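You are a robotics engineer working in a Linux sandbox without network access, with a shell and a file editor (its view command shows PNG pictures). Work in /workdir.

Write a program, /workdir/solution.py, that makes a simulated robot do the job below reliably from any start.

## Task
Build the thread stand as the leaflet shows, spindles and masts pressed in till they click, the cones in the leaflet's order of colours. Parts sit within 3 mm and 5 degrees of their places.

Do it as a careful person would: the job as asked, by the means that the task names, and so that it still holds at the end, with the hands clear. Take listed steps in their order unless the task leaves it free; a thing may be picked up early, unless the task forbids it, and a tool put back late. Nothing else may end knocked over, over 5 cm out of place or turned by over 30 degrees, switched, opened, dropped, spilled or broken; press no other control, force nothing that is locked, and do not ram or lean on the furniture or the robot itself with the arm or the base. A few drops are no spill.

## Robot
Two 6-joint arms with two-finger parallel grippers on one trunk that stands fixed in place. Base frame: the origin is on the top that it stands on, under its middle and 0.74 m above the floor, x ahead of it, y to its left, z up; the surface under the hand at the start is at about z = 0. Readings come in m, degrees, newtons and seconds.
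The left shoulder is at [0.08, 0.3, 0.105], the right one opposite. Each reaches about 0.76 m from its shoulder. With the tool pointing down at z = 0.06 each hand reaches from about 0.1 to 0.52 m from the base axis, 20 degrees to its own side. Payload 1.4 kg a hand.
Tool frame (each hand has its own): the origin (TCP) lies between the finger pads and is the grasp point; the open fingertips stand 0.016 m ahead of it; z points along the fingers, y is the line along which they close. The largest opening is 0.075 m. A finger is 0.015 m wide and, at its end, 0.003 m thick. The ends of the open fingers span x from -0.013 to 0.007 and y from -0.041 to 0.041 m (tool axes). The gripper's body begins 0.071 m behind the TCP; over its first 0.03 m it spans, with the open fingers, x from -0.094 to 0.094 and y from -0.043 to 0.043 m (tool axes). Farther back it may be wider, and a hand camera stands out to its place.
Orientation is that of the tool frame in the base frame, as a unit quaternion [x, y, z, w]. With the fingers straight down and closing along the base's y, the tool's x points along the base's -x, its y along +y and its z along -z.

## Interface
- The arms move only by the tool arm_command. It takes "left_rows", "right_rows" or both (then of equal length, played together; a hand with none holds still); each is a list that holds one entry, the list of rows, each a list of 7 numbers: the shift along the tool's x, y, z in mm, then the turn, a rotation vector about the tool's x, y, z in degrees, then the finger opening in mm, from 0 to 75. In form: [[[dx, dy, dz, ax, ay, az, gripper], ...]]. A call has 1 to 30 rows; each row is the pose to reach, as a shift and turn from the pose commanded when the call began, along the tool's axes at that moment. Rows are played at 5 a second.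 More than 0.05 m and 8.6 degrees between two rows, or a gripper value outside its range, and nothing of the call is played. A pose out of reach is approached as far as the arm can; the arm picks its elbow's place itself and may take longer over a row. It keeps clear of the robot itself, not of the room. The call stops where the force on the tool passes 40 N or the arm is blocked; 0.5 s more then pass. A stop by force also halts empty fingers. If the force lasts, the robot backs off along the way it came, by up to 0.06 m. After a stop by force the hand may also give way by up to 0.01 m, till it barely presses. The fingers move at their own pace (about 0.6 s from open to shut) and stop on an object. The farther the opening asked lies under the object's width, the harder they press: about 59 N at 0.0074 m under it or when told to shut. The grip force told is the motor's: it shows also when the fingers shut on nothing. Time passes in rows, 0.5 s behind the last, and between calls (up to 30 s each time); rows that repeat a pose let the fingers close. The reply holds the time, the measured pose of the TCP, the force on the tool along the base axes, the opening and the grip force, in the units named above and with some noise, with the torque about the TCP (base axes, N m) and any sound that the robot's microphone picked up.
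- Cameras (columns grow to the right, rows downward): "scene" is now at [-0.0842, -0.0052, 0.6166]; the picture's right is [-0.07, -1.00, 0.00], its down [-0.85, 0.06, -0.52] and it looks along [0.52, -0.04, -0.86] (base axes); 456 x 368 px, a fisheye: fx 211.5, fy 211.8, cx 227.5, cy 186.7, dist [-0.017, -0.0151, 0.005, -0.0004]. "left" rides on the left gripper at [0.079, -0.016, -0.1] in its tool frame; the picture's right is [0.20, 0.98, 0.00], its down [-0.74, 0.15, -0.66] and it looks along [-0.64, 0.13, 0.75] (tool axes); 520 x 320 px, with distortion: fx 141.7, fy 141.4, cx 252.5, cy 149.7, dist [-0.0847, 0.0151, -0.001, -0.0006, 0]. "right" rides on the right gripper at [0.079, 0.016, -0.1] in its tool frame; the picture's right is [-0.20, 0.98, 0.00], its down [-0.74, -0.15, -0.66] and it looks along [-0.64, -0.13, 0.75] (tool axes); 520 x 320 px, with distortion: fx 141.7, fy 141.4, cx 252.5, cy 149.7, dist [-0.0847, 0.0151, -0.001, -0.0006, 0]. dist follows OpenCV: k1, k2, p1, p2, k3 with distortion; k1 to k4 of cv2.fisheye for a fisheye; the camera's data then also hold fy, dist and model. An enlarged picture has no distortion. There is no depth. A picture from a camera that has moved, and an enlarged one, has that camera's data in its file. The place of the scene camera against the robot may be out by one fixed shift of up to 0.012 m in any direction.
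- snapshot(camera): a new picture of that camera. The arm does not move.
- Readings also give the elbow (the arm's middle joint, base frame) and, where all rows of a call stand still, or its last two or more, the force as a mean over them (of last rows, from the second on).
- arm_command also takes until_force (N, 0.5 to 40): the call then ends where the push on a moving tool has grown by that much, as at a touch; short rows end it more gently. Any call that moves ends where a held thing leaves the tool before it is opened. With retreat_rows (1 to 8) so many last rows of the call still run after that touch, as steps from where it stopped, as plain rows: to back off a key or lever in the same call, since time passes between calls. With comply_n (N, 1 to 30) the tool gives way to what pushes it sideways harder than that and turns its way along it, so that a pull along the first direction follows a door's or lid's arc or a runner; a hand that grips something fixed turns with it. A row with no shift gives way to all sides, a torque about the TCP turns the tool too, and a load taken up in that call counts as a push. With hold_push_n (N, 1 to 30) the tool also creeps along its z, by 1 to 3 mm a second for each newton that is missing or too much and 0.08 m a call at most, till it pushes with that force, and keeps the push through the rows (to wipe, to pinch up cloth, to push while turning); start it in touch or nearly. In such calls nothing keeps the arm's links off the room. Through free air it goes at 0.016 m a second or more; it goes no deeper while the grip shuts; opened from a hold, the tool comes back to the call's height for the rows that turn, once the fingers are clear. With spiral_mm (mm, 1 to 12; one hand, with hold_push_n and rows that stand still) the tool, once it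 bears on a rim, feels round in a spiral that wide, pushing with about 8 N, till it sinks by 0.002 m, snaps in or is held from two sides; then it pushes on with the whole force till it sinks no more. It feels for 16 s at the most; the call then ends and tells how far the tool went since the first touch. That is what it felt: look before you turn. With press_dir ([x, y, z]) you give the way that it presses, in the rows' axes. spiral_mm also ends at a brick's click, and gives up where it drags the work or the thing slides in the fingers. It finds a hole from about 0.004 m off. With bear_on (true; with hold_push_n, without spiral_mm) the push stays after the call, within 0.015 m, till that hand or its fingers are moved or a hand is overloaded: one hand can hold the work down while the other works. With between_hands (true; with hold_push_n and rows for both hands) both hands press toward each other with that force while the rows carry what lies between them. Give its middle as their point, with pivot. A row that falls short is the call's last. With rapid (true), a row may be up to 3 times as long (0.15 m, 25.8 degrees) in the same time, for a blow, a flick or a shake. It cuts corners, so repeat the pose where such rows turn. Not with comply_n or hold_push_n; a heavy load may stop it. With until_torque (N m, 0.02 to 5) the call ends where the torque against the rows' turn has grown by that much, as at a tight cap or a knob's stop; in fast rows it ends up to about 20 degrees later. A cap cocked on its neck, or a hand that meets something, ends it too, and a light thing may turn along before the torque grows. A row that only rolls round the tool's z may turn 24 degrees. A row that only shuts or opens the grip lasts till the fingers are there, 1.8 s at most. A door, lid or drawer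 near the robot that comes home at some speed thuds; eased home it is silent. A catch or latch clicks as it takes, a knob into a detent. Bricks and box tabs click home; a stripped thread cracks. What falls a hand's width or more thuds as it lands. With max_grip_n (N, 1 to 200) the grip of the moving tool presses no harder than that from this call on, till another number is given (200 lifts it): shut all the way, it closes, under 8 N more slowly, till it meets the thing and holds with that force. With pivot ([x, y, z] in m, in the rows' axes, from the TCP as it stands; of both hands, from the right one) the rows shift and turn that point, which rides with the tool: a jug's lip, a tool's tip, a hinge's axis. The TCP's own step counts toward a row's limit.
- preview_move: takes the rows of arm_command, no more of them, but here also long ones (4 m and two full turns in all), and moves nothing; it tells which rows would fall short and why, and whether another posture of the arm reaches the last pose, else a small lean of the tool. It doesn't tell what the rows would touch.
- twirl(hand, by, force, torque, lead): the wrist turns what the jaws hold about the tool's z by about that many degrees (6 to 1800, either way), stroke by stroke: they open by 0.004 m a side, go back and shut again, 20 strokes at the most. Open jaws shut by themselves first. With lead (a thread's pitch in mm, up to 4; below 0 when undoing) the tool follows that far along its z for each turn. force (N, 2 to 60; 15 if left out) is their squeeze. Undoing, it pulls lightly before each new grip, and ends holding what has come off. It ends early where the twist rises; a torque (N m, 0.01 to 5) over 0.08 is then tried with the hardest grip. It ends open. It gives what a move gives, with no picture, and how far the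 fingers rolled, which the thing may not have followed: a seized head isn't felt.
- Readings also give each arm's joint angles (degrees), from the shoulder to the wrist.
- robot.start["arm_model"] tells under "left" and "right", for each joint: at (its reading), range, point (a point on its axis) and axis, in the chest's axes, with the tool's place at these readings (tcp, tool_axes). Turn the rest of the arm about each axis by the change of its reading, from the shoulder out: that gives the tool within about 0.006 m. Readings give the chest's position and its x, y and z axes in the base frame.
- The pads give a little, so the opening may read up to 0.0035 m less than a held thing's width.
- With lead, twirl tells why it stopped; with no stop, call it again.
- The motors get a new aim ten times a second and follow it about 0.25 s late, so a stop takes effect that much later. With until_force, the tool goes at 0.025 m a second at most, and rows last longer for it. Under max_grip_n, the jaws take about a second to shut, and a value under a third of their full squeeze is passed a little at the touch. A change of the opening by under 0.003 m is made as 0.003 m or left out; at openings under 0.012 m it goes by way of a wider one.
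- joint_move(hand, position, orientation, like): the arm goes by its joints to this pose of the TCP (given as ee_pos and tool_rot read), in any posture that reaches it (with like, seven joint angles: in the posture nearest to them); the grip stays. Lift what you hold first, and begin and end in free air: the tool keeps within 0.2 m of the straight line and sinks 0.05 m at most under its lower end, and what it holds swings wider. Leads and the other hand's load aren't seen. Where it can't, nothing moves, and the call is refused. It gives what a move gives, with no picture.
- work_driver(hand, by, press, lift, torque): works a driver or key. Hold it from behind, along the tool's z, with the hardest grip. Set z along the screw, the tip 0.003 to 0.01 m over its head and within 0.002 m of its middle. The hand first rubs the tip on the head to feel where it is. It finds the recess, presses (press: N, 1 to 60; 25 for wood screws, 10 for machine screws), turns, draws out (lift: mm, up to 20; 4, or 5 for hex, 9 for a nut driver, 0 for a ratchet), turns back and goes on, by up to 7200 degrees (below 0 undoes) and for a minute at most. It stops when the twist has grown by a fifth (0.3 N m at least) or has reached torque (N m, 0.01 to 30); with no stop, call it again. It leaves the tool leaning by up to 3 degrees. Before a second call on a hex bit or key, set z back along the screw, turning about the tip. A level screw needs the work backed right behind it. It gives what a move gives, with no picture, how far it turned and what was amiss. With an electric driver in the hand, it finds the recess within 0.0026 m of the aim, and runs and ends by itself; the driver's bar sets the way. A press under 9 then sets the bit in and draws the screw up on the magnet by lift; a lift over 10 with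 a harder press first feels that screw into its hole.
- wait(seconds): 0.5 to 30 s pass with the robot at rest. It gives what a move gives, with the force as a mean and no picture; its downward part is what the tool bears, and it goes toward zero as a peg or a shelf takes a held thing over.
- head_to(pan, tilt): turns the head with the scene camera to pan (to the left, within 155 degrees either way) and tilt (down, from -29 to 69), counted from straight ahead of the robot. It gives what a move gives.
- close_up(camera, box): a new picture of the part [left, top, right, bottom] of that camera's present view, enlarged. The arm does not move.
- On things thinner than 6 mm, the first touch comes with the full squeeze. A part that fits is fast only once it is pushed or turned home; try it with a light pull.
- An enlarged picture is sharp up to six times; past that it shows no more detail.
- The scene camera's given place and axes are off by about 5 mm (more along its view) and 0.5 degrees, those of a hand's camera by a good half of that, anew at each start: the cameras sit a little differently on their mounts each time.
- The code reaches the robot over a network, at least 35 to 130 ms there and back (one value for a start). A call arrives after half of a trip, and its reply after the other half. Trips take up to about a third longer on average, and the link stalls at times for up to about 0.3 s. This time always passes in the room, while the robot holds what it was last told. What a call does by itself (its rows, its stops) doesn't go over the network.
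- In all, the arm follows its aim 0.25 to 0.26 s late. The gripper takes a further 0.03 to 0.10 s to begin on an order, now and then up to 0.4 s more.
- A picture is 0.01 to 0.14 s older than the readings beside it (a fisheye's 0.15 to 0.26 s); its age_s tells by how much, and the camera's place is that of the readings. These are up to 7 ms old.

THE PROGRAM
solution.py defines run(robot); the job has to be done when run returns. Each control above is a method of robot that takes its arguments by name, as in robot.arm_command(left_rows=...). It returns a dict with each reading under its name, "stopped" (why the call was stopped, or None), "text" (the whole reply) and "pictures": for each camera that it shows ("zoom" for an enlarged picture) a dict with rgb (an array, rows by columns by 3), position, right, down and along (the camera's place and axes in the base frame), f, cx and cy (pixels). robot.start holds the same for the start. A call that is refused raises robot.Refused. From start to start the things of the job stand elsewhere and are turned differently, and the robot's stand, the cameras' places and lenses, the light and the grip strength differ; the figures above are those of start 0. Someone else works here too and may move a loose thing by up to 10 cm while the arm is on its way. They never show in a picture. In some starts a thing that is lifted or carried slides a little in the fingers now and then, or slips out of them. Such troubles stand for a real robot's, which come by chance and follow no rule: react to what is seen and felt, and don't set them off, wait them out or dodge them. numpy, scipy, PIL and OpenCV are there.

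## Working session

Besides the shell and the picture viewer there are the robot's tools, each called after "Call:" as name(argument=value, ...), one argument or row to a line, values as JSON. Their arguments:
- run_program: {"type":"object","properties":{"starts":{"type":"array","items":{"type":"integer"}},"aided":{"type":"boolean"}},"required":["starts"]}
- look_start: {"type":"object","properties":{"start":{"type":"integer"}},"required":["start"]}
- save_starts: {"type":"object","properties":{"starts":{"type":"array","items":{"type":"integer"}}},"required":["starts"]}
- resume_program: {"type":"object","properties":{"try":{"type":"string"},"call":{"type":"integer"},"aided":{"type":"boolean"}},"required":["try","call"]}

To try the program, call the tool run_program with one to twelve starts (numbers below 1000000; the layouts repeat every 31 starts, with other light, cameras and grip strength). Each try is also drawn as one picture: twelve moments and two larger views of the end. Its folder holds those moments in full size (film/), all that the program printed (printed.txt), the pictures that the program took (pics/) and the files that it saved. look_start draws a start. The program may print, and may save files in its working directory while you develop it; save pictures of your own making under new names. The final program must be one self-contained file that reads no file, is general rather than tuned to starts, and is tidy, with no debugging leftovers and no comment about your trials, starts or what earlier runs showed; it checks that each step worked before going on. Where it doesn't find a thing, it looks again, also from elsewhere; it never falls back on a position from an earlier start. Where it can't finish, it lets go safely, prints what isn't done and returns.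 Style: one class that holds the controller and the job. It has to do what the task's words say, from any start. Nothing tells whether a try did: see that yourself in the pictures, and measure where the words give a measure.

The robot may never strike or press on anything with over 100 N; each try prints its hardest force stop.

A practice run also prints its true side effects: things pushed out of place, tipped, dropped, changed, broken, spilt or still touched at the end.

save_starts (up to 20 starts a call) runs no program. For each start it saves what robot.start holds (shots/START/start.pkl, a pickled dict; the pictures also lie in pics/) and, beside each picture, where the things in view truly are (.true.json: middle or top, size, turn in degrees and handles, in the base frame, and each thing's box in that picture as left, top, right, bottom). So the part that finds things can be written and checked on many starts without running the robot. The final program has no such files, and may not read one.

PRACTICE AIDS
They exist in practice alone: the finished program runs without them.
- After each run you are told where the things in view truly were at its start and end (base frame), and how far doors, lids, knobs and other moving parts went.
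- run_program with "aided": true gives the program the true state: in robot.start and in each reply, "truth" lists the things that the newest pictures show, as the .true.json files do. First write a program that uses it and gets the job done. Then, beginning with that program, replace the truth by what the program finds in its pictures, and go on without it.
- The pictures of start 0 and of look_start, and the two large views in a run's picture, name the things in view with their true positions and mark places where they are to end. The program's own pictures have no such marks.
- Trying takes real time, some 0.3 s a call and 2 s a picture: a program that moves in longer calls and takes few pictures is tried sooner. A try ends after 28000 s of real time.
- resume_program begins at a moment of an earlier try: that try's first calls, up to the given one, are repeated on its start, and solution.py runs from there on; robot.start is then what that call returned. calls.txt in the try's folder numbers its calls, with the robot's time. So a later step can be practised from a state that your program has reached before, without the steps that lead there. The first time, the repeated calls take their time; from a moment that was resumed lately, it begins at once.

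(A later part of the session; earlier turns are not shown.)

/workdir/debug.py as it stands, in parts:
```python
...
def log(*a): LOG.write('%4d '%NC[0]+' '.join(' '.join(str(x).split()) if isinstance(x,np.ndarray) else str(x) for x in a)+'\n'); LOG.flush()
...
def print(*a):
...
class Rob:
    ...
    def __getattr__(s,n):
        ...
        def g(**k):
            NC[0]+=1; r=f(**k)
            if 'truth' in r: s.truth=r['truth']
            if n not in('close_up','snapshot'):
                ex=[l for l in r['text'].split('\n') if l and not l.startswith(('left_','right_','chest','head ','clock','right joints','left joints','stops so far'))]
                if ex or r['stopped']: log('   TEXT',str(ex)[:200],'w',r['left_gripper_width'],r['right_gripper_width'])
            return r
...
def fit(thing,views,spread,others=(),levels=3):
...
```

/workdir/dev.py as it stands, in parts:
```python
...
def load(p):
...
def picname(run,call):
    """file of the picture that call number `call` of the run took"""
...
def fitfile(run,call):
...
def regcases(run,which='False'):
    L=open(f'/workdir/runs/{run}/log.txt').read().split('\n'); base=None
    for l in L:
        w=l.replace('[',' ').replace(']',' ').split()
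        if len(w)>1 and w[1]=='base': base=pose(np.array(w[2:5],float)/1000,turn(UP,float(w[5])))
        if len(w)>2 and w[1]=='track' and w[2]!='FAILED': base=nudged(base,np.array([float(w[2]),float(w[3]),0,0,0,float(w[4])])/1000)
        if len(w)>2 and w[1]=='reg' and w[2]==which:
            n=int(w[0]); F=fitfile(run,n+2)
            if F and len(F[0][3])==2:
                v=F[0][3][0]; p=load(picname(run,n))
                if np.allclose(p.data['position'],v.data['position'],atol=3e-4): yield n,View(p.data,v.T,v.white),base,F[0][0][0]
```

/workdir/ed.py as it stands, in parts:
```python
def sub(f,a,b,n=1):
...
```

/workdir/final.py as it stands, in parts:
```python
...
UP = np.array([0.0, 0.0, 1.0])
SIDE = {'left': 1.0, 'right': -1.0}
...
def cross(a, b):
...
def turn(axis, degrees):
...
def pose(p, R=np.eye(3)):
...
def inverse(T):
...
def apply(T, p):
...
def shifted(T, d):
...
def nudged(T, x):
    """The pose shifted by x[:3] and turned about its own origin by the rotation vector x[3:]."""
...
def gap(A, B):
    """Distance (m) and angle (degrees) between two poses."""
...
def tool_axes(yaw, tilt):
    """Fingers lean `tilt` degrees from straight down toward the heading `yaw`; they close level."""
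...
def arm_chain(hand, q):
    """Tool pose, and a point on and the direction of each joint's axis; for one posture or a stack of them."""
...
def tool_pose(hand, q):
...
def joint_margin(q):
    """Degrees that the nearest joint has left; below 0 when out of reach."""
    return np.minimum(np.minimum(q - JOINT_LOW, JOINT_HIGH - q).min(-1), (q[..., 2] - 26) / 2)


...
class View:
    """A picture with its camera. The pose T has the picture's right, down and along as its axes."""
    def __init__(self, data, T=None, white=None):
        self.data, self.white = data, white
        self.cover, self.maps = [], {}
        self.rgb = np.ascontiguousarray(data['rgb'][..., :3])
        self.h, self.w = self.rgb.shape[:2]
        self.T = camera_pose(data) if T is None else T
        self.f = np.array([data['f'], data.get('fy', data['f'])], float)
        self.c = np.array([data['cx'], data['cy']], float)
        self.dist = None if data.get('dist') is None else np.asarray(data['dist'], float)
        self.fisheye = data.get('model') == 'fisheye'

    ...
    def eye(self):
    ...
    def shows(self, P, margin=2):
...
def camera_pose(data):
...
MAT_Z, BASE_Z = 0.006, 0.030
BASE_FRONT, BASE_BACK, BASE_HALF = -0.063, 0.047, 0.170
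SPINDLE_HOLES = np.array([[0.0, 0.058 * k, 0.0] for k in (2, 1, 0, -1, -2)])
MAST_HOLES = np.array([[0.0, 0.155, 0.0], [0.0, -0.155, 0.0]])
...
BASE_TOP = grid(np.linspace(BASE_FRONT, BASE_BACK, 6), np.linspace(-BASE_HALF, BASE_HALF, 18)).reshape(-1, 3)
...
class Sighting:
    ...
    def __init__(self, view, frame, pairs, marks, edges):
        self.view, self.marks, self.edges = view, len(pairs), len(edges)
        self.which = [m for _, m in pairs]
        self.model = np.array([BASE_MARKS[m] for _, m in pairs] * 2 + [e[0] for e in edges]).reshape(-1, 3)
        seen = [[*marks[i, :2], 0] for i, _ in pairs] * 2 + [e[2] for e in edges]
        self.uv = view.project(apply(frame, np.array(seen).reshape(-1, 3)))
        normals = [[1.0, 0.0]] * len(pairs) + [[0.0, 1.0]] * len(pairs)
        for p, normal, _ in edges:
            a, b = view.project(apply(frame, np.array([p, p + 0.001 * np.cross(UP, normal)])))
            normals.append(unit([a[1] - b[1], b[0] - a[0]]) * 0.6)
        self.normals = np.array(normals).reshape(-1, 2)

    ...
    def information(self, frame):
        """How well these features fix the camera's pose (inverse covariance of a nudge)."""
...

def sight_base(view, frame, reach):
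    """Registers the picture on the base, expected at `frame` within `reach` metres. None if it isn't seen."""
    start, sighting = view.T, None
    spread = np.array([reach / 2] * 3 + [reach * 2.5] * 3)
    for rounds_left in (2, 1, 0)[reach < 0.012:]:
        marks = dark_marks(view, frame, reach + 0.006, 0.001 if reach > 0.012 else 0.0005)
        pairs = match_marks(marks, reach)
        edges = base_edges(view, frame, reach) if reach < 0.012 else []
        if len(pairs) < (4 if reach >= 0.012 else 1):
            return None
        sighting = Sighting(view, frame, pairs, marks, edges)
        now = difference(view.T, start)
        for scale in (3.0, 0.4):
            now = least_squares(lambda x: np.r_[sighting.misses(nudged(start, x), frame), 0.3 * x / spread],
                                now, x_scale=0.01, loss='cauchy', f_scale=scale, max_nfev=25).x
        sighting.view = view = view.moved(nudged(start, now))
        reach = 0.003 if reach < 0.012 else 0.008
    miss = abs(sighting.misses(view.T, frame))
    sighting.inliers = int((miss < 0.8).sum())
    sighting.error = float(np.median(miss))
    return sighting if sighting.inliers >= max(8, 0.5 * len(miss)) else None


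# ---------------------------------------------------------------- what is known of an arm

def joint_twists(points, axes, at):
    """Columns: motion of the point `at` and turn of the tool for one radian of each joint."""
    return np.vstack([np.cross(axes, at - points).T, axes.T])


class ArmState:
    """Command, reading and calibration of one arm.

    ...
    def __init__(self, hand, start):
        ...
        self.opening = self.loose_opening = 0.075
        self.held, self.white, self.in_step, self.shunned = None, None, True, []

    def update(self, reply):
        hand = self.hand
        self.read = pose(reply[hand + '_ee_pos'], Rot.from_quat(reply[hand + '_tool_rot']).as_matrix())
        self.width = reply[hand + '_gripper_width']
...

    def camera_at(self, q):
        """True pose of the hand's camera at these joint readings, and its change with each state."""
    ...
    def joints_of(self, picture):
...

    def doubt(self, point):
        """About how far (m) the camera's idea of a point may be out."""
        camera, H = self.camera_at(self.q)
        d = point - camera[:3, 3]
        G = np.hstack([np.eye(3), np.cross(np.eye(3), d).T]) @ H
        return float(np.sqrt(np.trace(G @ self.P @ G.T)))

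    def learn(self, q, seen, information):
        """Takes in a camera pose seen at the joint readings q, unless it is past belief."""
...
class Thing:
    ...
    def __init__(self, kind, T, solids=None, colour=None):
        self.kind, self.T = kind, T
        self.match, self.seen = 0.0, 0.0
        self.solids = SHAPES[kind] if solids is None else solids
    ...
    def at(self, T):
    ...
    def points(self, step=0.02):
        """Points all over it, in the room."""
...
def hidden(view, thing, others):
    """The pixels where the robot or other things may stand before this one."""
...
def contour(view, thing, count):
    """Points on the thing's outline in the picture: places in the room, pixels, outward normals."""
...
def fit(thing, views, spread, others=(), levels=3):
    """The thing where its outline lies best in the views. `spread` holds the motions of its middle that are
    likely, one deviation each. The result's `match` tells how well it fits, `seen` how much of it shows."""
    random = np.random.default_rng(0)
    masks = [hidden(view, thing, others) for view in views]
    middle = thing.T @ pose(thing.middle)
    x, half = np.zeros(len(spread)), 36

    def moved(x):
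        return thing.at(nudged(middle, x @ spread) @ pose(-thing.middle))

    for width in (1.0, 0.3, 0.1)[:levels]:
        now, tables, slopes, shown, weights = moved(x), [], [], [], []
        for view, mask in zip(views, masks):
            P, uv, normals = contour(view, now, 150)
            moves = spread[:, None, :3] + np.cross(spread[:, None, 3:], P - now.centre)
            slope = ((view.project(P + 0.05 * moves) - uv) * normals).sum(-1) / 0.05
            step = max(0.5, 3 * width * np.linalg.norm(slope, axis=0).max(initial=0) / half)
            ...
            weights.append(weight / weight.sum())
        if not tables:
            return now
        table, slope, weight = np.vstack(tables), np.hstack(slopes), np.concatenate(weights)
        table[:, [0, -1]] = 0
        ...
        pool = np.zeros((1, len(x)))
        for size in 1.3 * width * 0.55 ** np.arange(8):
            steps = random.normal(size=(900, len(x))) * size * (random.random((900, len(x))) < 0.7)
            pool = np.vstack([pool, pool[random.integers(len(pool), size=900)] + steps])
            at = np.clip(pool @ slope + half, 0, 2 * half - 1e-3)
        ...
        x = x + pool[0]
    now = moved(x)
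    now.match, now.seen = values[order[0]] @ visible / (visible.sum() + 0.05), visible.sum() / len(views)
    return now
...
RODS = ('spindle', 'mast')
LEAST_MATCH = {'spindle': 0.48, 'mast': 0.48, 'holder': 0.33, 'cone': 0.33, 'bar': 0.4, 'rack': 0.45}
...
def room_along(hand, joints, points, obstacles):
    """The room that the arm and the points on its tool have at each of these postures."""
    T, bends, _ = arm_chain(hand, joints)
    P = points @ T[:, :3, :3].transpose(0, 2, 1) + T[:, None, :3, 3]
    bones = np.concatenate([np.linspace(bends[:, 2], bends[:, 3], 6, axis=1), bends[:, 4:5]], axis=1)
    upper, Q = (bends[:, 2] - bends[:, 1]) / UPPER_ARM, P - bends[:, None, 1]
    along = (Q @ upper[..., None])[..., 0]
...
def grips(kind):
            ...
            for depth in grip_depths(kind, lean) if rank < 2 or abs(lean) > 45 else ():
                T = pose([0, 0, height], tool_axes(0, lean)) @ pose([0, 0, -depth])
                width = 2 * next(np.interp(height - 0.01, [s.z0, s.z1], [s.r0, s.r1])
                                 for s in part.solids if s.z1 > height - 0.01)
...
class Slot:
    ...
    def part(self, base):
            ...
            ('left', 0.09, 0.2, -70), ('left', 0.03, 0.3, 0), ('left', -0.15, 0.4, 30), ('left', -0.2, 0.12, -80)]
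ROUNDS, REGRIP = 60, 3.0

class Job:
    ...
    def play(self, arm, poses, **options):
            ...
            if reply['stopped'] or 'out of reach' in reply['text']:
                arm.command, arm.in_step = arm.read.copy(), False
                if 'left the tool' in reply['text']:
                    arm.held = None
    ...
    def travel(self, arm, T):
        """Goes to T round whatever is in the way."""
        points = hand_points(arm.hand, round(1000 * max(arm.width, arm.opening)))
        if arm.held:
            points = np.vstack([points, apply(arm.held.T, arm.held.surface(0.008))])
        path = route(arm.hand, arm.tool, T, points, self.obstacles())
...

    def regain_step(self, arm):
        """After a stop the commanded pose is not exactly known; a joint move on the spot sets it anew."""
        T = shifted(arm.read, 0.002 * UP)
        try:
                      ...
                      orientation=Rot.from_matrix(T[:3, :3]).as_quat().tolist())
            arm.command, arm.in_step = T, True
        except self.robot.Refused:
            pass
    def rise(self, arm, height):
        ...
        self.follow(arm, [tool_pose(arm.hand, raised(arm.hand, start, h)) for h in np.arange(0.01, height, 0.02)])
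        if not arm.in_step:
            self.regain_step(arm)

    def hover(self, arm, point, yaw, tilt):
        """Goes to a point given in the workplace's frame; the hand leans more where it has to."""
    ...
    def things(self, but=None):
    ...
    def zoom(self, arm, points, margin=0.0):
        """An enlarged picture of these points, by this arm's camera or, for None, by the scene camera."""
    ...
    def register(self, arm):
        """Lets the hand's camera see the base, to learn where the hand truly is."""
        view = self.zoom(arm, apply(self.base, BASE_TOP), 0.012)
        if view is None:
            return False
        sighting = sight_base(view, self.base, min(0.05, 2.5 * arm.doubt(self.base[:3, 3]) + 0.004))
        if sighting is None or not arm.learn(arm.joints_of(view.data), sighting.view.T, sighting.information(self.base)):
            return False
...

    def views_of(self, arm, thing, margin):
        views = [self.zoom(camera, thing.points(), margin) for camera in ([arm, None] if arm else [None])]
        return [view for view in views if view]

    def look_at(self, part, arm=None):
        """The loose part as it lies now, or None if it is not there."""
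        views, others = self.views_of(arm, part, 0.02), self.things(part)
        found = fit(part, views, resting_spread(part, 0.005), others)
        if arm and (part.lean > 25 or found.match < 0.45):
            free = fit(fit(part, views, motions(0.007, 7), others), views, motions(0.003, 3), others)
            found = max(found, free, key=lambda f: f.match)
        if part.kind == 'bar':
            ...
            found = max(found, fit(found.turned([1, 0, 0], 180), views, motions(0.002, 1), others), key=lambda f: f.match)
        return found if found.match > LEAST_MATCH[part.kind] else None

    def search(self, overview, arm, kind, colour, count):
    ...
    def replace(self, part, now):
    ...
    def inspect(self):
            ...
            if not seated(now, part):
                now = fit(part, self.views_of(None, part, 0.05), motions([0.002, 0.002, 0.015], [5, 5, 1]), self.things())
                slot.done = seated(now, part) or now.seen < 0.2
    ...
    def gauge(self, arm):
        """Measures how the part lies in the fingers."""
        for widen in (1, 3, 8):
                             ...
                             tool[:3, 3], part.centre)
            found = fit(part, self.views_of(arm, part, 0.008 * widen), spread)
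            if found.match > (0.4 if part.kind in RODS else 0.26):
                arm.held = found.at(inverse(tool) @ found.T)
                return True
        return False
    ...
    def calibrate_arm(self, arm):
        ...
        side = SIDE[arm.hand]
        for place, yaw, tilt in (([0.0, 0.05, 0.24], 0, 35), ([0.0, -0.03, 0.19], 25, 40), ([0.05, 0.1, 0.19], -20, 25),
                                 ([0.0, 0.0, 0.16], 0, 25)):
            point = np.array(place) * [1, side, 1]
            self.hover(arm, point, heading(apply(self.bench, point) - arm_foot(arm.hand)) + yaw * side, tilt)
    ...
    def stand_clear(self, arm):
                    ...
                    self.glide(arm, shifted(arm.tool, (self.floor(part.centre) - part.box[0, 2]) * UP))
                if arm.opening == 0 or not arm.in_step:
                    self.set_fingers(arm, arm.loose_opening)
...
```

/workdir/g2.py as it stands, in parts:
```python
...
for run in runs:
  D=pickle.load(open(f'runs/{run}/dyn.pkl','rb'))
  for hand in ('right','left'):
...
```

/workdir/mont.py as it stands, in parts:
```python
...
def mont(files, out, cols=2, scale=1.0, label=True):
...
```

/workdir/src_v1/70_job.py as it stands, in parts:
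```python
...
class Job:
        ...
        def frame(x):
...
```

```bash
cd /workdir && cp -r src src_v3 && cat ed.py && cat > e1.py <<'E'
from ed import sub
# ---- reach margin
sub('10',"(q[..., 2] - 26) / 2)","(q[..., 2] - 35) / 2)")
# ---- sightings
sub('30','''def sight_base(view, frame, reach):
    """Registers the picture on the base, expected at `frame` within `reach` metres. None if it isn't seen."""
''','''def home_in(view, frame, reach):
    """Registers the picture on the base's marks, then also on its edges. None if too little of them is seen."""
''')
sub('30',"if len(pairs) < (4 if reach >= 0.012 else 1):","if len(pairs) < 4 and len(pairs) + len(edges) < 8:")
sub('30','''    sighting.error = float(np.median(miss))
    return sighting if sighting.inliers >= max(8, 0.5 * len(miss)) else None
''','''    return sighting if sighting.inliers >= max(8, 0.5 * len(miss)) else None


def sight_base(view, frame, reach):
    """The best sighting of the base, expected at `frame` within `reach` metres, or None.
    The marks repeat from hole to hole, so a find from afar has to beat those one hole to each side."""
    sighting = home_in(view, frame, reach)
    if sighting is None or reach < 0.02:
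        return sighting
    beside = [home_in(view.moved(shifted(sighting.view.T, s * PITCH * frame[:3, 1])), frame, 0.015) for s in (1, -1)]
    return max(filter(None, [sighting] + beside), key=lambda s: s.inliers)
''')
sub('30',"BASE_FRONT, BASE_BACK, BASE_HALF = -0.063, 0.047, 0.170\nSPINDLE_HOLES = np.array([[0.0, 0.058 * k, 0.0]","BASE_FRONT, BASE_BACK, BASE_HALF, PITCH = -0.063, 0.047, 0.170, 0.058\nSPINDLE_HOLES = np.array([[0.0, PITCH * k, 0.0]")
sub('30','''        self.view, self.marks, self.edges = view, len(pairs), len(edges)
        self.which = [m for _, m in pairs]
''','''        self.view, self.marks, self.inliers = view, len(pairs), 0
''')
# ---- arm state
sub('35','''    def doubt(self, point):
        """About how far (m) the camera's idea of a point may be out."""
        camera, H = self.camera_at(self.q)
        d = point - camera[:3, 3]
        G = np.hstack([np.eye(3), np.cross(np.eye(3), d).T]) @ H
        return float(np.sqrt(np.trace(G @ self.P @ G.T)))
''','''    def carried(self, point):
        """How a point that rides with the hand moves with each state."""
        camera, H = self.camera_at(self.q)
        return np.hstack([np.eye(3), np.cross(np.eye(3), point - camera[:3, 3]).T]) @ H

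    def doubts(self, point, least=0.0):
        """Three shifts, of one deviation each, by which the hand's idea of a point may be out."""
        G = self.carried(point)
        return np.linalg.cholesky(G @ self.P @ G.T + least ** 2 * np.eye(3)).T

    def adjust(self, point, shift, least=0.0):
        """Takes in that the hand, at this point, truly lies shifted. Gives the part of the shift that is not believed."""
        G = self.carried(point)
        step = self.P @ G.T @ np.linalg.solve(G @ self.P @ G.T + least ** 2 * np.eye(3), shift)
        self.x = self.x + step
        return shift - G @ step

    def forget(self):
        self.P = self.P + np.diag(self.SPREAD ** 2)
''')
sub('35','''        self.held, self.white, self.in_step, self.shunned = None, None, True, []
''','''        self.held, self.white, self.shunned, self.failures = None, None, [], 0
        self.in_step, self.halted = True, False
''')
# ---- fit with drift
sub('20',"self.cover, self.maps = [], {}","self.cover, self.maps, self.doubts = [], {}, np.zeros((3, 3))")
sub('40',"self.match, self.seen = 0.0, 0.0","self.match, self.seen, self.drift = 0.0, 0.0, np.zeros(3)")
sub('50','''    likely, one deviation each. The result's `match` tells how well it fits, `seen` how much of it shows."""
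    random = np.random.default_rng(0)
    masks = [hidden(view, thing, others) for view in views]
    middle = thing.T @ pose(thing.middle)
    x, half = np.zeros(len(spread)), 36

    def moved(x):
        return thing.at(nudged(middle, x @ spread) @ pose(-thing.middle))

    for width in (1.0, 0.3, 0.1)[:levels]:
        now, tables, slopes, shown, weights = moved(x), [], [], [], []
        for view, mask in zip(views, masks):
            P, uv, normals = contour(view, now, 150)
            moves = spread[:, None, :3] + np.cross(spread[:, None, 3:], P - now.centre)
''','''    likely, one deviation each. The result's `match` tells how well it fits, `seen` how much of it shows, and
    `drift` how far off it appears in the view that has `doubts`."""
    random = np.random.default_rng(0)
    masks = [hidden(view, thing, others) for view in views]
    middle = thing.T @ pose(thing.middle)
    spreads = [np.vstack([spread, np.c_[view.doubts, np.zeros((3, 3))]]) for view in views]
    x, half = np.zeros(len(spread) + 3), 36

    def moved(motion):
        return thing.at(nudged(middle, motion) @ pose(-thing.middle))

    for width in (1.0, 0.3, 0.1)[:levels]:
        tables, slopes, shown, weights = [], [], [], []
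        for view, mask, likely in zip(views, masks, spreads):
            now = moved(x @ likely)
            P, uv, normals = contour(view, now, 150)
            moves = likely[:, None, :3] + np.cross(likely[:, None, 3:], P - now.centre)
''')
sub('50','''        if not tables:
            return now
''','''        if not tables:
            return moved(x[:-3] @ spread)
''')
sub('50','''        for size in 1.3 * width * 0.55 ** np.arange(8):
            steps = random.normal(size=(900, len(x))) * size * (random.random((900, len(x))) < 0.7)
''','''        for size in 1.3 * width * 0.62 ** np.arange(10):
            steps = random.normal(size=(900, len(x))) * size * (random.random((900, len(x))) < 0.6) * slope.any(1)
''')
sub('50','''    now = moved(x)
    now.match,''','''    now = moved(x[:-3] @ spread)
    now.drift = x[-3:] @ sum(view.doubts for view in views)
    now.match,''')
# ---- planning
sub('60','''    T, bends, _ = arm_chain(hand, joints)
''','''    T, bends, axes = arm_chain(hand, joints)
''')
sub('60','''    bones = np.concatenate([np.linspace(bends[:, 2], bends[:, 3], 6, axis=1), bends[:, 4:5]], axis=1)
''','''    wrist = bends[:, 4:5] + axes[:, 4:5] * [[0], [0.065]]
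    bones = np.concatenate([np.linspace(bends[:, 2], bends[:, 3], 6, axis=1), wrist], axis=1)
''')
sub('60','''                T = pose([0, 0, height], tool_axes(0, lean)) @ pose([0, 0, -depth])
''','''                T = pose([0, 0, height], tool_axes(0, lean)) @ pose([0 if kind in RODS else 0.002, 0, -depth])
''')
# ---- job
sub('70','''                arm.command, arm.in_step = arm.read.copy(), False
                if 'left''','''                self.lose_step()
                arm.halted = True
                if 'left''')
sub('70','''        """Goes to T round whatever is in the way."""
''','''        """Goes to T round whatever is in the way."""
        if not arm.in_step:
            self.regain_step(arm)
''')
sub('70','''    def regain_step(self, arm):
        """After a stop the commanded pose is not exactly known; a joint move on the spot sets it anew."""
''','''    def lose_step(self):
        """A stop or a joint move sets the commanded poses of both arms to about the measured ones."""
        for arm in self.arms:
            arm.command, arm.in_step = arm.read.copy(), False

    def regain_step(self, arm):
        """A joint move on the spot makes this arm's commanded pose exactly known again."""
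''')
sub('70','''            arm.command, arm.in_step = T, True
''','''            self.lose_step()
            arm.command, arm.in_step = T, True
''')
sub('70','''        if not arm.in_step:
            self.regain_step(arm)

    def hover''','''        arm.halted = False

    def hover''')
sub('70',"if arm.opening == 0 or not arm.in_step:","if arm.opening == 0 or arm.halted:")
sub('70','''        view = self.zoom(arm, apply(self.base, BASE_TOP), 0.012)
        if view is None:
            return False
        sighting = sight_base(view, self.base, min(0.05, 2.5 * arm.doubt(self.base[:3, 3]) + 0.004))
''','''        reach = min(0.05, 2.5 * np.linalg.norm(arm.doubts(self.base[:3, 3])) + 0.004)
        view = self.zoom(arm, apply(self.base, BASE_TOP), max(0.012, reach))
        if view is None:
            return False
        sighting = sight_base(view, self.base, reach)
        if sighting is None and 0.012 <= reach < 0.025:
            sighting = sight_base(view, self.base, 0.011)
''')
sub('70','''    def views_of(self, arm, thing, margin):
        views = [self.zoom(camera, thing.points(), margin) for camera in ([arm, None] if arm else [None])]
        return [view for view in views if view]

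    def look_at(self, part, arm=None):
        """The loose part as it lies now, or None if it is not there."""
        views, others = self.views_of(arm, part, 0.02), self.things(part)
''','''    def look_at(self, part, arm=None):
        """The loose part as it lies now, or None if it is not there. It also shows the arm where its hand is."""
        near, far = arm and self.zoom(arm, part.points(), 0.025), self.zoom(None, part.points(), 0.02)
        views, others = [view for view in (near, far) if view], self.things(part)
        if near:
            near.doubts = arm.doubts(part.centre, SCENE_DOUBT)
''')
sub('70','''        return found if found.match > LEAST_MATCH[part.kind] else None
''','''        if found.match < LEAST_MATCH[part.kind]:
            return None
        return found.at(shifted(found.T, -arm.adjust(found.centre, -found.drift, SCENE_DOUBT))) if near else found
''')
sub('70',"fit(part, self.views_of(None, part, 0.05), motions","fit(part, [self.zoom(None, part.points(), 0.05)], motions")
sub('70','''        """Measures how the part lies in the fingers."""''','''        """Measures how the part lies in the fingers, and where the hand is with it."""''')
sub('70','''            found = fit(part, self.views_of(arm, part, 0.008 * widen), spread)
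            if found.match > (0.4 if part.kind in RODS else 0.26):
                arm.held = found.at(inverse(tool) @ found.T)
''','''            near, far = (self.zoom(camera, part.points(), 0.008 * widen) for camera in (arm, None))
            if far:
                far.doubts = arm.doubts(part.centre)
            found = fit(part, [view for view in (near, far) if view], spread)
            if found.match > (0.4 if part.kind in RODS else 0.26):
                arm.held = found.at(inverse(tool) @ found.T)
                arm.adjust(found.centre, found.drift)
''')
sub('70',"ROUNDS, REGRIP = 60, 3.0","ROUNDS, REGRIP, SCENE_DOUBT = 60, 3.0, 0.0012")
sub('70','''        for place, yaw, tilt in (([0.0, 0.05, 0.24], 0, 35), ([0.0, -0.03, 0.19], 25, 40), ([0.05, 0.1, 0.19], -20, 25),
                                 ([0.0, 0.0, 0.16], 0, 25)):
''','''        for place, yaw, tilt in (([-0.08, 0.1, 0.2], 25, 25), ([0.0, 0.05, 0.24], 0, 35), ([0.0, -0.03, 0.2], 25, 40),
                                 ([0.05, 0.1, 0.2], -20, 25), ([0.0, 0.3, 0.22], -65, 15)):
''')
E
python3 e1.py; grep -n "views_of\|\.doubt(" src/*.py debug.py
```

```text
def sub(f,a,b,n=1):
    f='/workdir/'+f if '/' in f or f=='debug.py' else [x for x in __import__('glob').glob('/workdir/src/'+f+'*')][0]
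    s=open(f).read(); assert s.count(a)>=1,(f,a); open(f,'w').write(s.replace(a,b) if n==0 else s.replace(a,b,n))
```

```bash
cd /workdir && cat > replay.py <<'E'
"""replays the arms' filters on a run's pictures: replay.py run adjust(0/1) [last call]"""
from dev import *
np.set_printoptions(precision=1,suppress=True,linewidth=200)
run=sys.argv[1]; ADJ=int(sys.argv[2]); LAST=int(sys.argv[3]) if len(sys.argv)>3 else 900; V=len(sys.argv)>4
D=pickle.load(open(f'runs/{run}/dyn.pkl','rb'))
st=pickle.load(open('shots/0/start.pkl','rb')); arms={}
for h in SIDE:
    a=arms[h]=ArmState(h,st); a.lens=load(f'runs/{run}/pics/000_{h}.png').data
k=0; base=None; hand=None; held=None; done=set(); out={'reg':[],'look':[],'gauge':[]}
for l in open(f'runs/{run}/log.txt'):
    w=l.replace('[',' ').replace(']',' ').split()
    if len(w)<3 or not w[0].isdigit(): continue
    n=int(w[0])
    if n>LAST: break
    while k<len(D) and D[k][0]<=n:
        _,hand,c,q,sense,held,*_=D[k]; a=arms[hand]; T=tool_pose(hand,q); k+=1
        a.update({hand+'_ee_pos':T[:3,3],hand+'_tool_rot':Rot.from_matrix(T[:3,:3]).as_quat(),hand+'_gripper_width':0.03,hand+'_force':[0,0,0]}); a.sense=sense
    if w[1]=='mount': a=arms[w[2]]; a.given_mount=inverse(a.read)@camera_pose(load(picname(run,n)).data); a.mount=shifted(a.given_mount,np.array(w[3:6],float)/1000)
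    if w[1]=='base': base=pose(np.array(w[2:5],float)/1000,turn(UP,float(w[5])))
    if w[1]=='track' and w[2]!='FAILED': base=nudged(base,np.array([float(w[2]),float(w[3]),0,0,0,float(w[4])])/1000)
    a=arms.get(hand)
    if w[1]=='reg' and n not in done:
        p=load(picname(run,n))
        if gap(p.T,a.read@a.given_mount)[0]>0.003: continue
        done.add(n); view=View(p.data,a.camera_at(a.q)[0]); reach=min(0.05,2.5*np.linalg.norm(a.doubts(base[:3,3]))+0.004)
        s=sight_base(view,base,reach)
        if s is None and 0.012<=reach<0.025: s=sight_base(view,base,0.011)
        t=a.tool; ok=s and a.learn(a.joints_of(view.data),s.view.T,s.information(base))
        out['reg'].append((bool(s),bool(ok),a.surprise if s else 0,np.linalg.norm((a.tool-t)[:3,3])*1000))
        if V and s and (a.surprise>20 or n<60): print(n,hand,'reg',ok,'marks',s.marks,'in',s.inliers,'sur %.0f'%a.surprise,(a.tool-t)[:3,3]*1000,'reach %.0f'%(reach*1000))
    if w[1]=='fit' and w[-1] and 'nv 2' in l and n not in done:
        done.add(n); (th,f),spread,others,views=fitfile(run,n)[0]
        cam=a.camera_at(a.q)[0]; M=cam@inverse(views[0].T); views[0].T=cam
        for c in views[0].cover: c.T=M@c.T
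        if held:
            th=th.at(M@th.T); L=views[1].doubts=a.doubts(th.centre)*ADJ
        else: L=views[0].doubts=a.doubts(th.centre,0.0012)*ADJ
        g=fit(th,views,spread,others); z=np.linalg.norm(np.linalg.solve(L.T,g.drift)) if ADJ else 0
        if ADJ and g.match>0.35: a.adjust(g.centre,g.drift) if held else a.adjust(g.centre,-g.drift,0.0012)
        out['gauge' if held else 'look'].append((g.match,f.match,z,np.linalg.norm(g.drift)*1000))
        if V and (not held or np.linalg.norm(g.drift)>0.001): print(n,hand,'held' if held else 'look',th.kind,'m %.2f (%.2f)'%(g.match,f.match),'sd',np.linalg.norm(L,axis=0)*1000,'drift',g.drift*1000,'z %.1f'%z,'d',(g.centre-th.centre)*1000)
R=np.array(out['reg'],float); print(run,'reg n',len(R),'seen',R[:,0].sum(),'ok',R[:,1].sum(),'surprise 50/90/max',np.percentile(R[R[:,0]>0,2],[50,90,100]),'corr',np.percentile(R[8:][R[8:,1]>0,3],[50,90,100]))
for k in('look','gauge'):
    A=np.array(out[k]); print('  ',k,len(A),'match %.3f (old %.3f) min %.2f'%(A[:,0].mean(),A[:,1].mean(),A[:,0].min()),'z',np.percentile(A[:,2],[50,90,100]),'drift',np.percentile(A[:,3],[50,90,100]))
E
ls shots | head -3; (time python3 replay.py 014_start14 1 720 v > a.txt 2>&1) 2>&1 | grep real & python3 replay.py 014_start12 1 560 v > b.txt 2>&1; wait; sed 's/  */ /g' a.txt | cut -c1-150; sed 's/  */ /g' b.txt | cut -c1-150
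```

```text
0
1
10
real	0m0.773s
35 right reg True marks 8 in 62 sur 1 [ 1.2 8.7 -1.5] reach 50
Traceback (most recent call last):
 File "/workdir/replay.py", line 26, in <module>
 s=sight_base(view,base,reach)
 File "/workdir/src/30_base.py", line 178, in sight_base
 sighting = home_in(view, frame, reach)
 File "/workdir/src/30_base.py", line 157, in home_in
 for rounds_left in (2, 1, 0)[reach < 0.012:]:
 ~~~~~~~~~^^^^^^^^^^^^^^^^
TypeError: slice indices must be integers or None or have an __index__ method
39 right reg True marks 9 in 61 sur 7 [-17.1 7. 4.9] reach 50
Traceback (most recent call last):
 File "/workdir/replay.py", line 26, in <module>
 s=sight_base(view,base,reach)
 File "/workdir/src/30_base.py", line 178, in sight_base
 sighting = home_in(view, frame, reach)
 File "/workdir/src/30_base.py", line 157, in home_in
 for rounds_left in (2, 1, 0)[reach < 0.012:]:
 ~~~~~~~~~^^^^^^^^^^^^^^^^
TypeError: slice indices must be integers or None or have an __index__ method
```

```bash
cd /workdir && python3 - <<'E'
from ed import sub
sub('30',"for rounds_left in (2, 1, 0)[reach < 0.012:]:","for _ in range(2 if reach < 0.012 else 3):")
E
(time python3 replay.py 014_start14 1 720 v > a.txt 2>&1) 2>&1 | grep real & python3 replay.py 014_start12 1 560 v > b.txt 2>&1; wait; sed 's/  */ /g' a.txt | cut -c1-150; sed 's/  */ /g' b.txt | cut -c1-150
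```

```text
real	0m30.518s
35 right reg True marks 8 in 62 sur 1 [ 1.2 8.7 -1.5] reach 50
37 right reg True marks 6 in 48 sur 2 [ 2. 0.4 -1.7] reach 16
39 right reg True marks 9 in 70 sur 2 [ 0.4 -0.6 3. ] reach 14
41 right reg True marks 11 in 81 sur 1 [ 0.5 -0.3 0.6] reach 10
46 left reg True marks 6 in 54 sur 3 [ 6.7 13.4 -5.3] reach 50
48 left reg True marks 6 in 49 sur 2 [-0.7 -1.2 -1.8] reach 19
50 left reg True marks 8 in 68 sur 1 [0.7 0.2 1.3] reach 13
52 left reg True marks 8 in 61 sur 1 [0. 0.7 0.4] reach 9
60 right look spindle m 0.75 (0.00) sd [5.2 4.8 3.4] drift [-3.9 -1.9 -2. ] z 1.0 d [-0. -0. -0.]
99 right look spindle m 0.77 (0.00) sd [1.2 1.2 1.3] drift [0. 0. 0.] z 0.0 d [0.2 0.1 0. ]
132 right look spindle m 0.78 (0.00) sd [1.2 1.2 1.3] drift [0. 0. 0.] z 0.0 d [0. 0. 0.]
163 right look spindle m 0.73 (0.00) sd [1.2 1.2 1.2] drift [0. 0. 0.] z 0.0 d [0. 0. 0.]
200 right look spindle m 0.72 (0.00) sd [1.2 1.2 1.3] drift [ 0.5 0.5 -0.3] z 0.6 d [ 0.1 -0. 0.2]
242 left look holder m 0.56 (0.00) sd [1.3 2.9 2.5] drift [1.2 3.5 1.3] z 1.9 d [ 0.6 0.1 -0.3]
246 left look holder m 0.59 (0.00) sd [1.2 2.8 2.4] drift [-0.8 -0. 2.8] z 1.3 d [-2.2 -0.9 1.3]
263 left look holder m 0.52 (0.00) sd [1.2 1.2 1.2] drift [1.4 0.5 0.5] z 1.3 d [-0.1 0. 0.2]
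281 left look holder m 0.58 (0.00) sd [1.3 1.2 1.3] drift [0.5 0.8 0.3] z 0.8 d [0. 0. 0.]
285 left look holder m 0.53 (0.00) sd [1.3 1.2 1.3] drift [-0.2 -0.9 2.4] z 2.0 d [-1.5 -1.1 2.6]
302 right look holder m 0.55 (0.00) sd [1.9 1.8 2.1] drift [ 0.5 1.3 -0.3] z 0.8 d [ 1.2 -0.9 -1.3]
383 right look holder m 0.53 (0.00) sd [1.8 1.7 1.6] drift [ 0.3 -0.1 -1.6] z 1.1 d [ 1.5 -2. -0.4]
462 left look holder m 0.52 (0.00) sd [1.3 1.9 1.6] drift [-0.9 -0.6 2.8] z 1.8 d [-1.5 -0.6 1.5]
501 right look holder m 0.46 (0.00) sd [1.2 1.2 1.3] drift [ 0.1 -0. 0.8] z 0.6 d [-2.6 -0.3 1.1]
585 right look holder m 0.49 (0.00) sd [1.7 1.7 1.7] drift [-1. 1. -0.3] z 0.9 d [ 0.1 0.1 -0.1]
608 left look holder m 0.66 (0.00) sd [1.3 1.2 1.3] drift [0.6 0.8 0.6] z 0.9 d [ 0. -0.1 0. ]
612 left look holder m 0.55 (0.00) sd [1.3 1.3 1.3] drift [ 0.1 -2.4 1.2] z 2.2 d [-0.4 -0.6 1.6]
644 right look holder m 0.46 (0.00) sd [1.2 1.2 1.2] drift [ 0.6 -1. 0.4] z 1.0 d [-0.7 0.2 1. ]
014_start14 reg n 75 seen 73.0 ok 73.0 surprise 50/90/max [ 1.3 5.3 13.5] corr [0.4 1. 2.8]
 look 18 match 0.597 (old 0.000) min 0.46 z [1. 1.9 2.2] drift [1.4 3.3 4.8]
 gauge 52 match 0.602 (old 0.000) min 0.22 z [0.6 1.7 2.4] drift [0.1 0.4 0.6]
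39 right reg True marks 9 in 61 sur 7 [-17.1 7. 4.9] reach 50
41 right reg True marks 7 in 50 sur 2 [-2.6 0.7 -1.2] reach 15
43 right reg True marks 9 in 68 sur 2 [-1.6 -1.7 0.4] reach 16
45 right reg True marks 11 in 81 sur 2 [1.1 0.4 0.3] reach 10
49 left reg True marks 8 in 64 sur 3 [-10. 14.9 -14.8] reach 50
51 left reg True marks 4 in 37 sur 1 [ 0.9 -0.2 0.3] reach 15
53 left reg True marks 10 in 68 sur 2 [ 1.1 -0.3 1.3] reach 15
55 left reg True marks 8 in 67 sur 1 [ 0.3 0.4 -0.4] reach 10
63 right look spindle m 0.76 (0.00) sd [4.9 4.8 2.9] drift [ 9.1 -0. 3.2] z 2.0 d [ 0.2 -0.3 -0.3]
158 right look spindle m 0.79 (0.00) sd [1.2 1.2 1.3] drift [0. 0. 0.] z 0.0 d [-2.4 -1.5 0. ]
189 right look spindle m 0.76 (0.00) sd [1.2 1.2 1.3] drift [0. 0. 0.] z 0.0 d [-2.1 -1.4 -0. ]
228 right look spindle m 0.74 (0.00) sd [1.2 1.2 1.2] drift [0. 0. 0.] z 0.0 d [-2.1 -1.2 -0. ]
264 right look spindle m 0.67 (0.00) sd [1.2 1.2 1.3] drift [ 0.3 0.4 -0.5] z 0.5 d [-2.4 -0.7 0. ]
302 left look holder m 0.59 (0.00) sd [1.2 1.3 1.3] drift [ 0.2 -1.6 -0.1] z 1.3 d [ 0.4 -0.1 -0.1]
319 right look holder m 0.58 (0.00) sd [1.7 1.6 1.8] drift [3.4 3.8 3.2] z 3.4 d [-1.1 0.2 0.8]
360 right look holder m 0.56 (0.00) sd [1.2 1.2 1.3] drift [-1.1 1.3 0.2] z 1.4 d [ 0.4 -0.1 -0.4]
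394 right look holder m 0.54 (0.00) sd [1.2 1.2 1.3] drift [-0.4 0.9 0.3] z 0.9 d [ 0.6 -0.3 -0.6]
424 right look holder m 0.53 (0.00) sd [1.3 1.2 1.5] drift [0.7 0.7 0.2] z 0.8 d [ 0.8 0.1 -0.7]
462 right look holder m 0.45 (0.00) sd [2.1 1.9 2.2] drift [ 0.2 1.7 -0.5] z 1.0 d [ 0.3 -0.1 -0.1]
502 right look cone m 0.51 (0.00) sd [1.6 1.5 1.6] drift [0.2 0.4 0.5] z 0.4 d [ 0. -0.1 0.7]
539 left look cone m 0.56 (0.00) sd [3.7 2. 8.3] drift [-0.9 1.3 4.8] z 1.1 d [-0.8 -0.6 0.2]
550 right look cone m 0.52 (0.00) sd [1.2 1.2 1.3] drift [-1.2 0.7 -0.2] z 1.2 d [0.2 0.1 0.6]
014_start12 reg n 77 seen 72.0 ok 72.0 surprise 50/90/max [1.4 4.5 9.4] corr [0.3 1. 3. ]
 look 14 match 0.612 (old 0.000) min 0.45 z [0.9 1.8 3.4] drift [1.3 5.7 9.6]
 gauge 53 match 0.644 (old 0.000) min 0.10 z [0.4 1.5 2.5] drift [0.1 0.3 0.6]
```

```bash
cd /workdir && grep -h END runs/014_start0/log.txt runs/014_start19/log.txt | tr '|' '\n' | grep mast; for s in 0 19; do grep -n "PRINT" runs/014_start$s/log.txt | tail -4 | cut -c1-100; ls runs/014_start$s/pics/*.png | sort -t/ -k4 -n | tail -3; done; python3 -c "
from dev import *
L=lambda r,k:sorted(glob.glob(f'runs/{r}/pics/*zoom.png'),key=lambda f:int(f.split('/')[-1].split('_')[0]))[k]
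mont(['runs/011_start2/pics/641_zoom.png',L('014_start0',-1),L('014_start19',-1),L('014_start0',-2),L('014_start19',-2),L('014_start19',-3)],'view/m.png',3,0.8)"
```

```text
 mast [ -15. -236. 12.] 90
 mast [ 49. -266. 12.] 90 
 mast [ -1. 154. 68.] 0
2834:6254 PRINT looking again: there is no way to take a mast
2869:6288 PRINT looking again: there is no way to take a mast
2904:6322 PRINT looking again: there is no way to take a mast
2910:6324 PRINT not done: mast 1, mast 2, the guide bar
runs/014_start0/pics/6405_zoom.png
runs/014_start0/pics/6406_zoom.png
runs/014_start0/pics/6407_scene.png
2001:3118 PRINT looking again: there is no way to take a mast
2037:3152 PRINT looking again: there is no way to take a mast
2073:3186 PRINT looking again: there is no way to take a mast
2080:3188 PRINT not done: mast 2, the guide bar
runs/014_start19/pics/3259_zoom.png
runs/014_start19/pics/3260_zoom.png
runs/014_start19/pics/3261_scene.png
```

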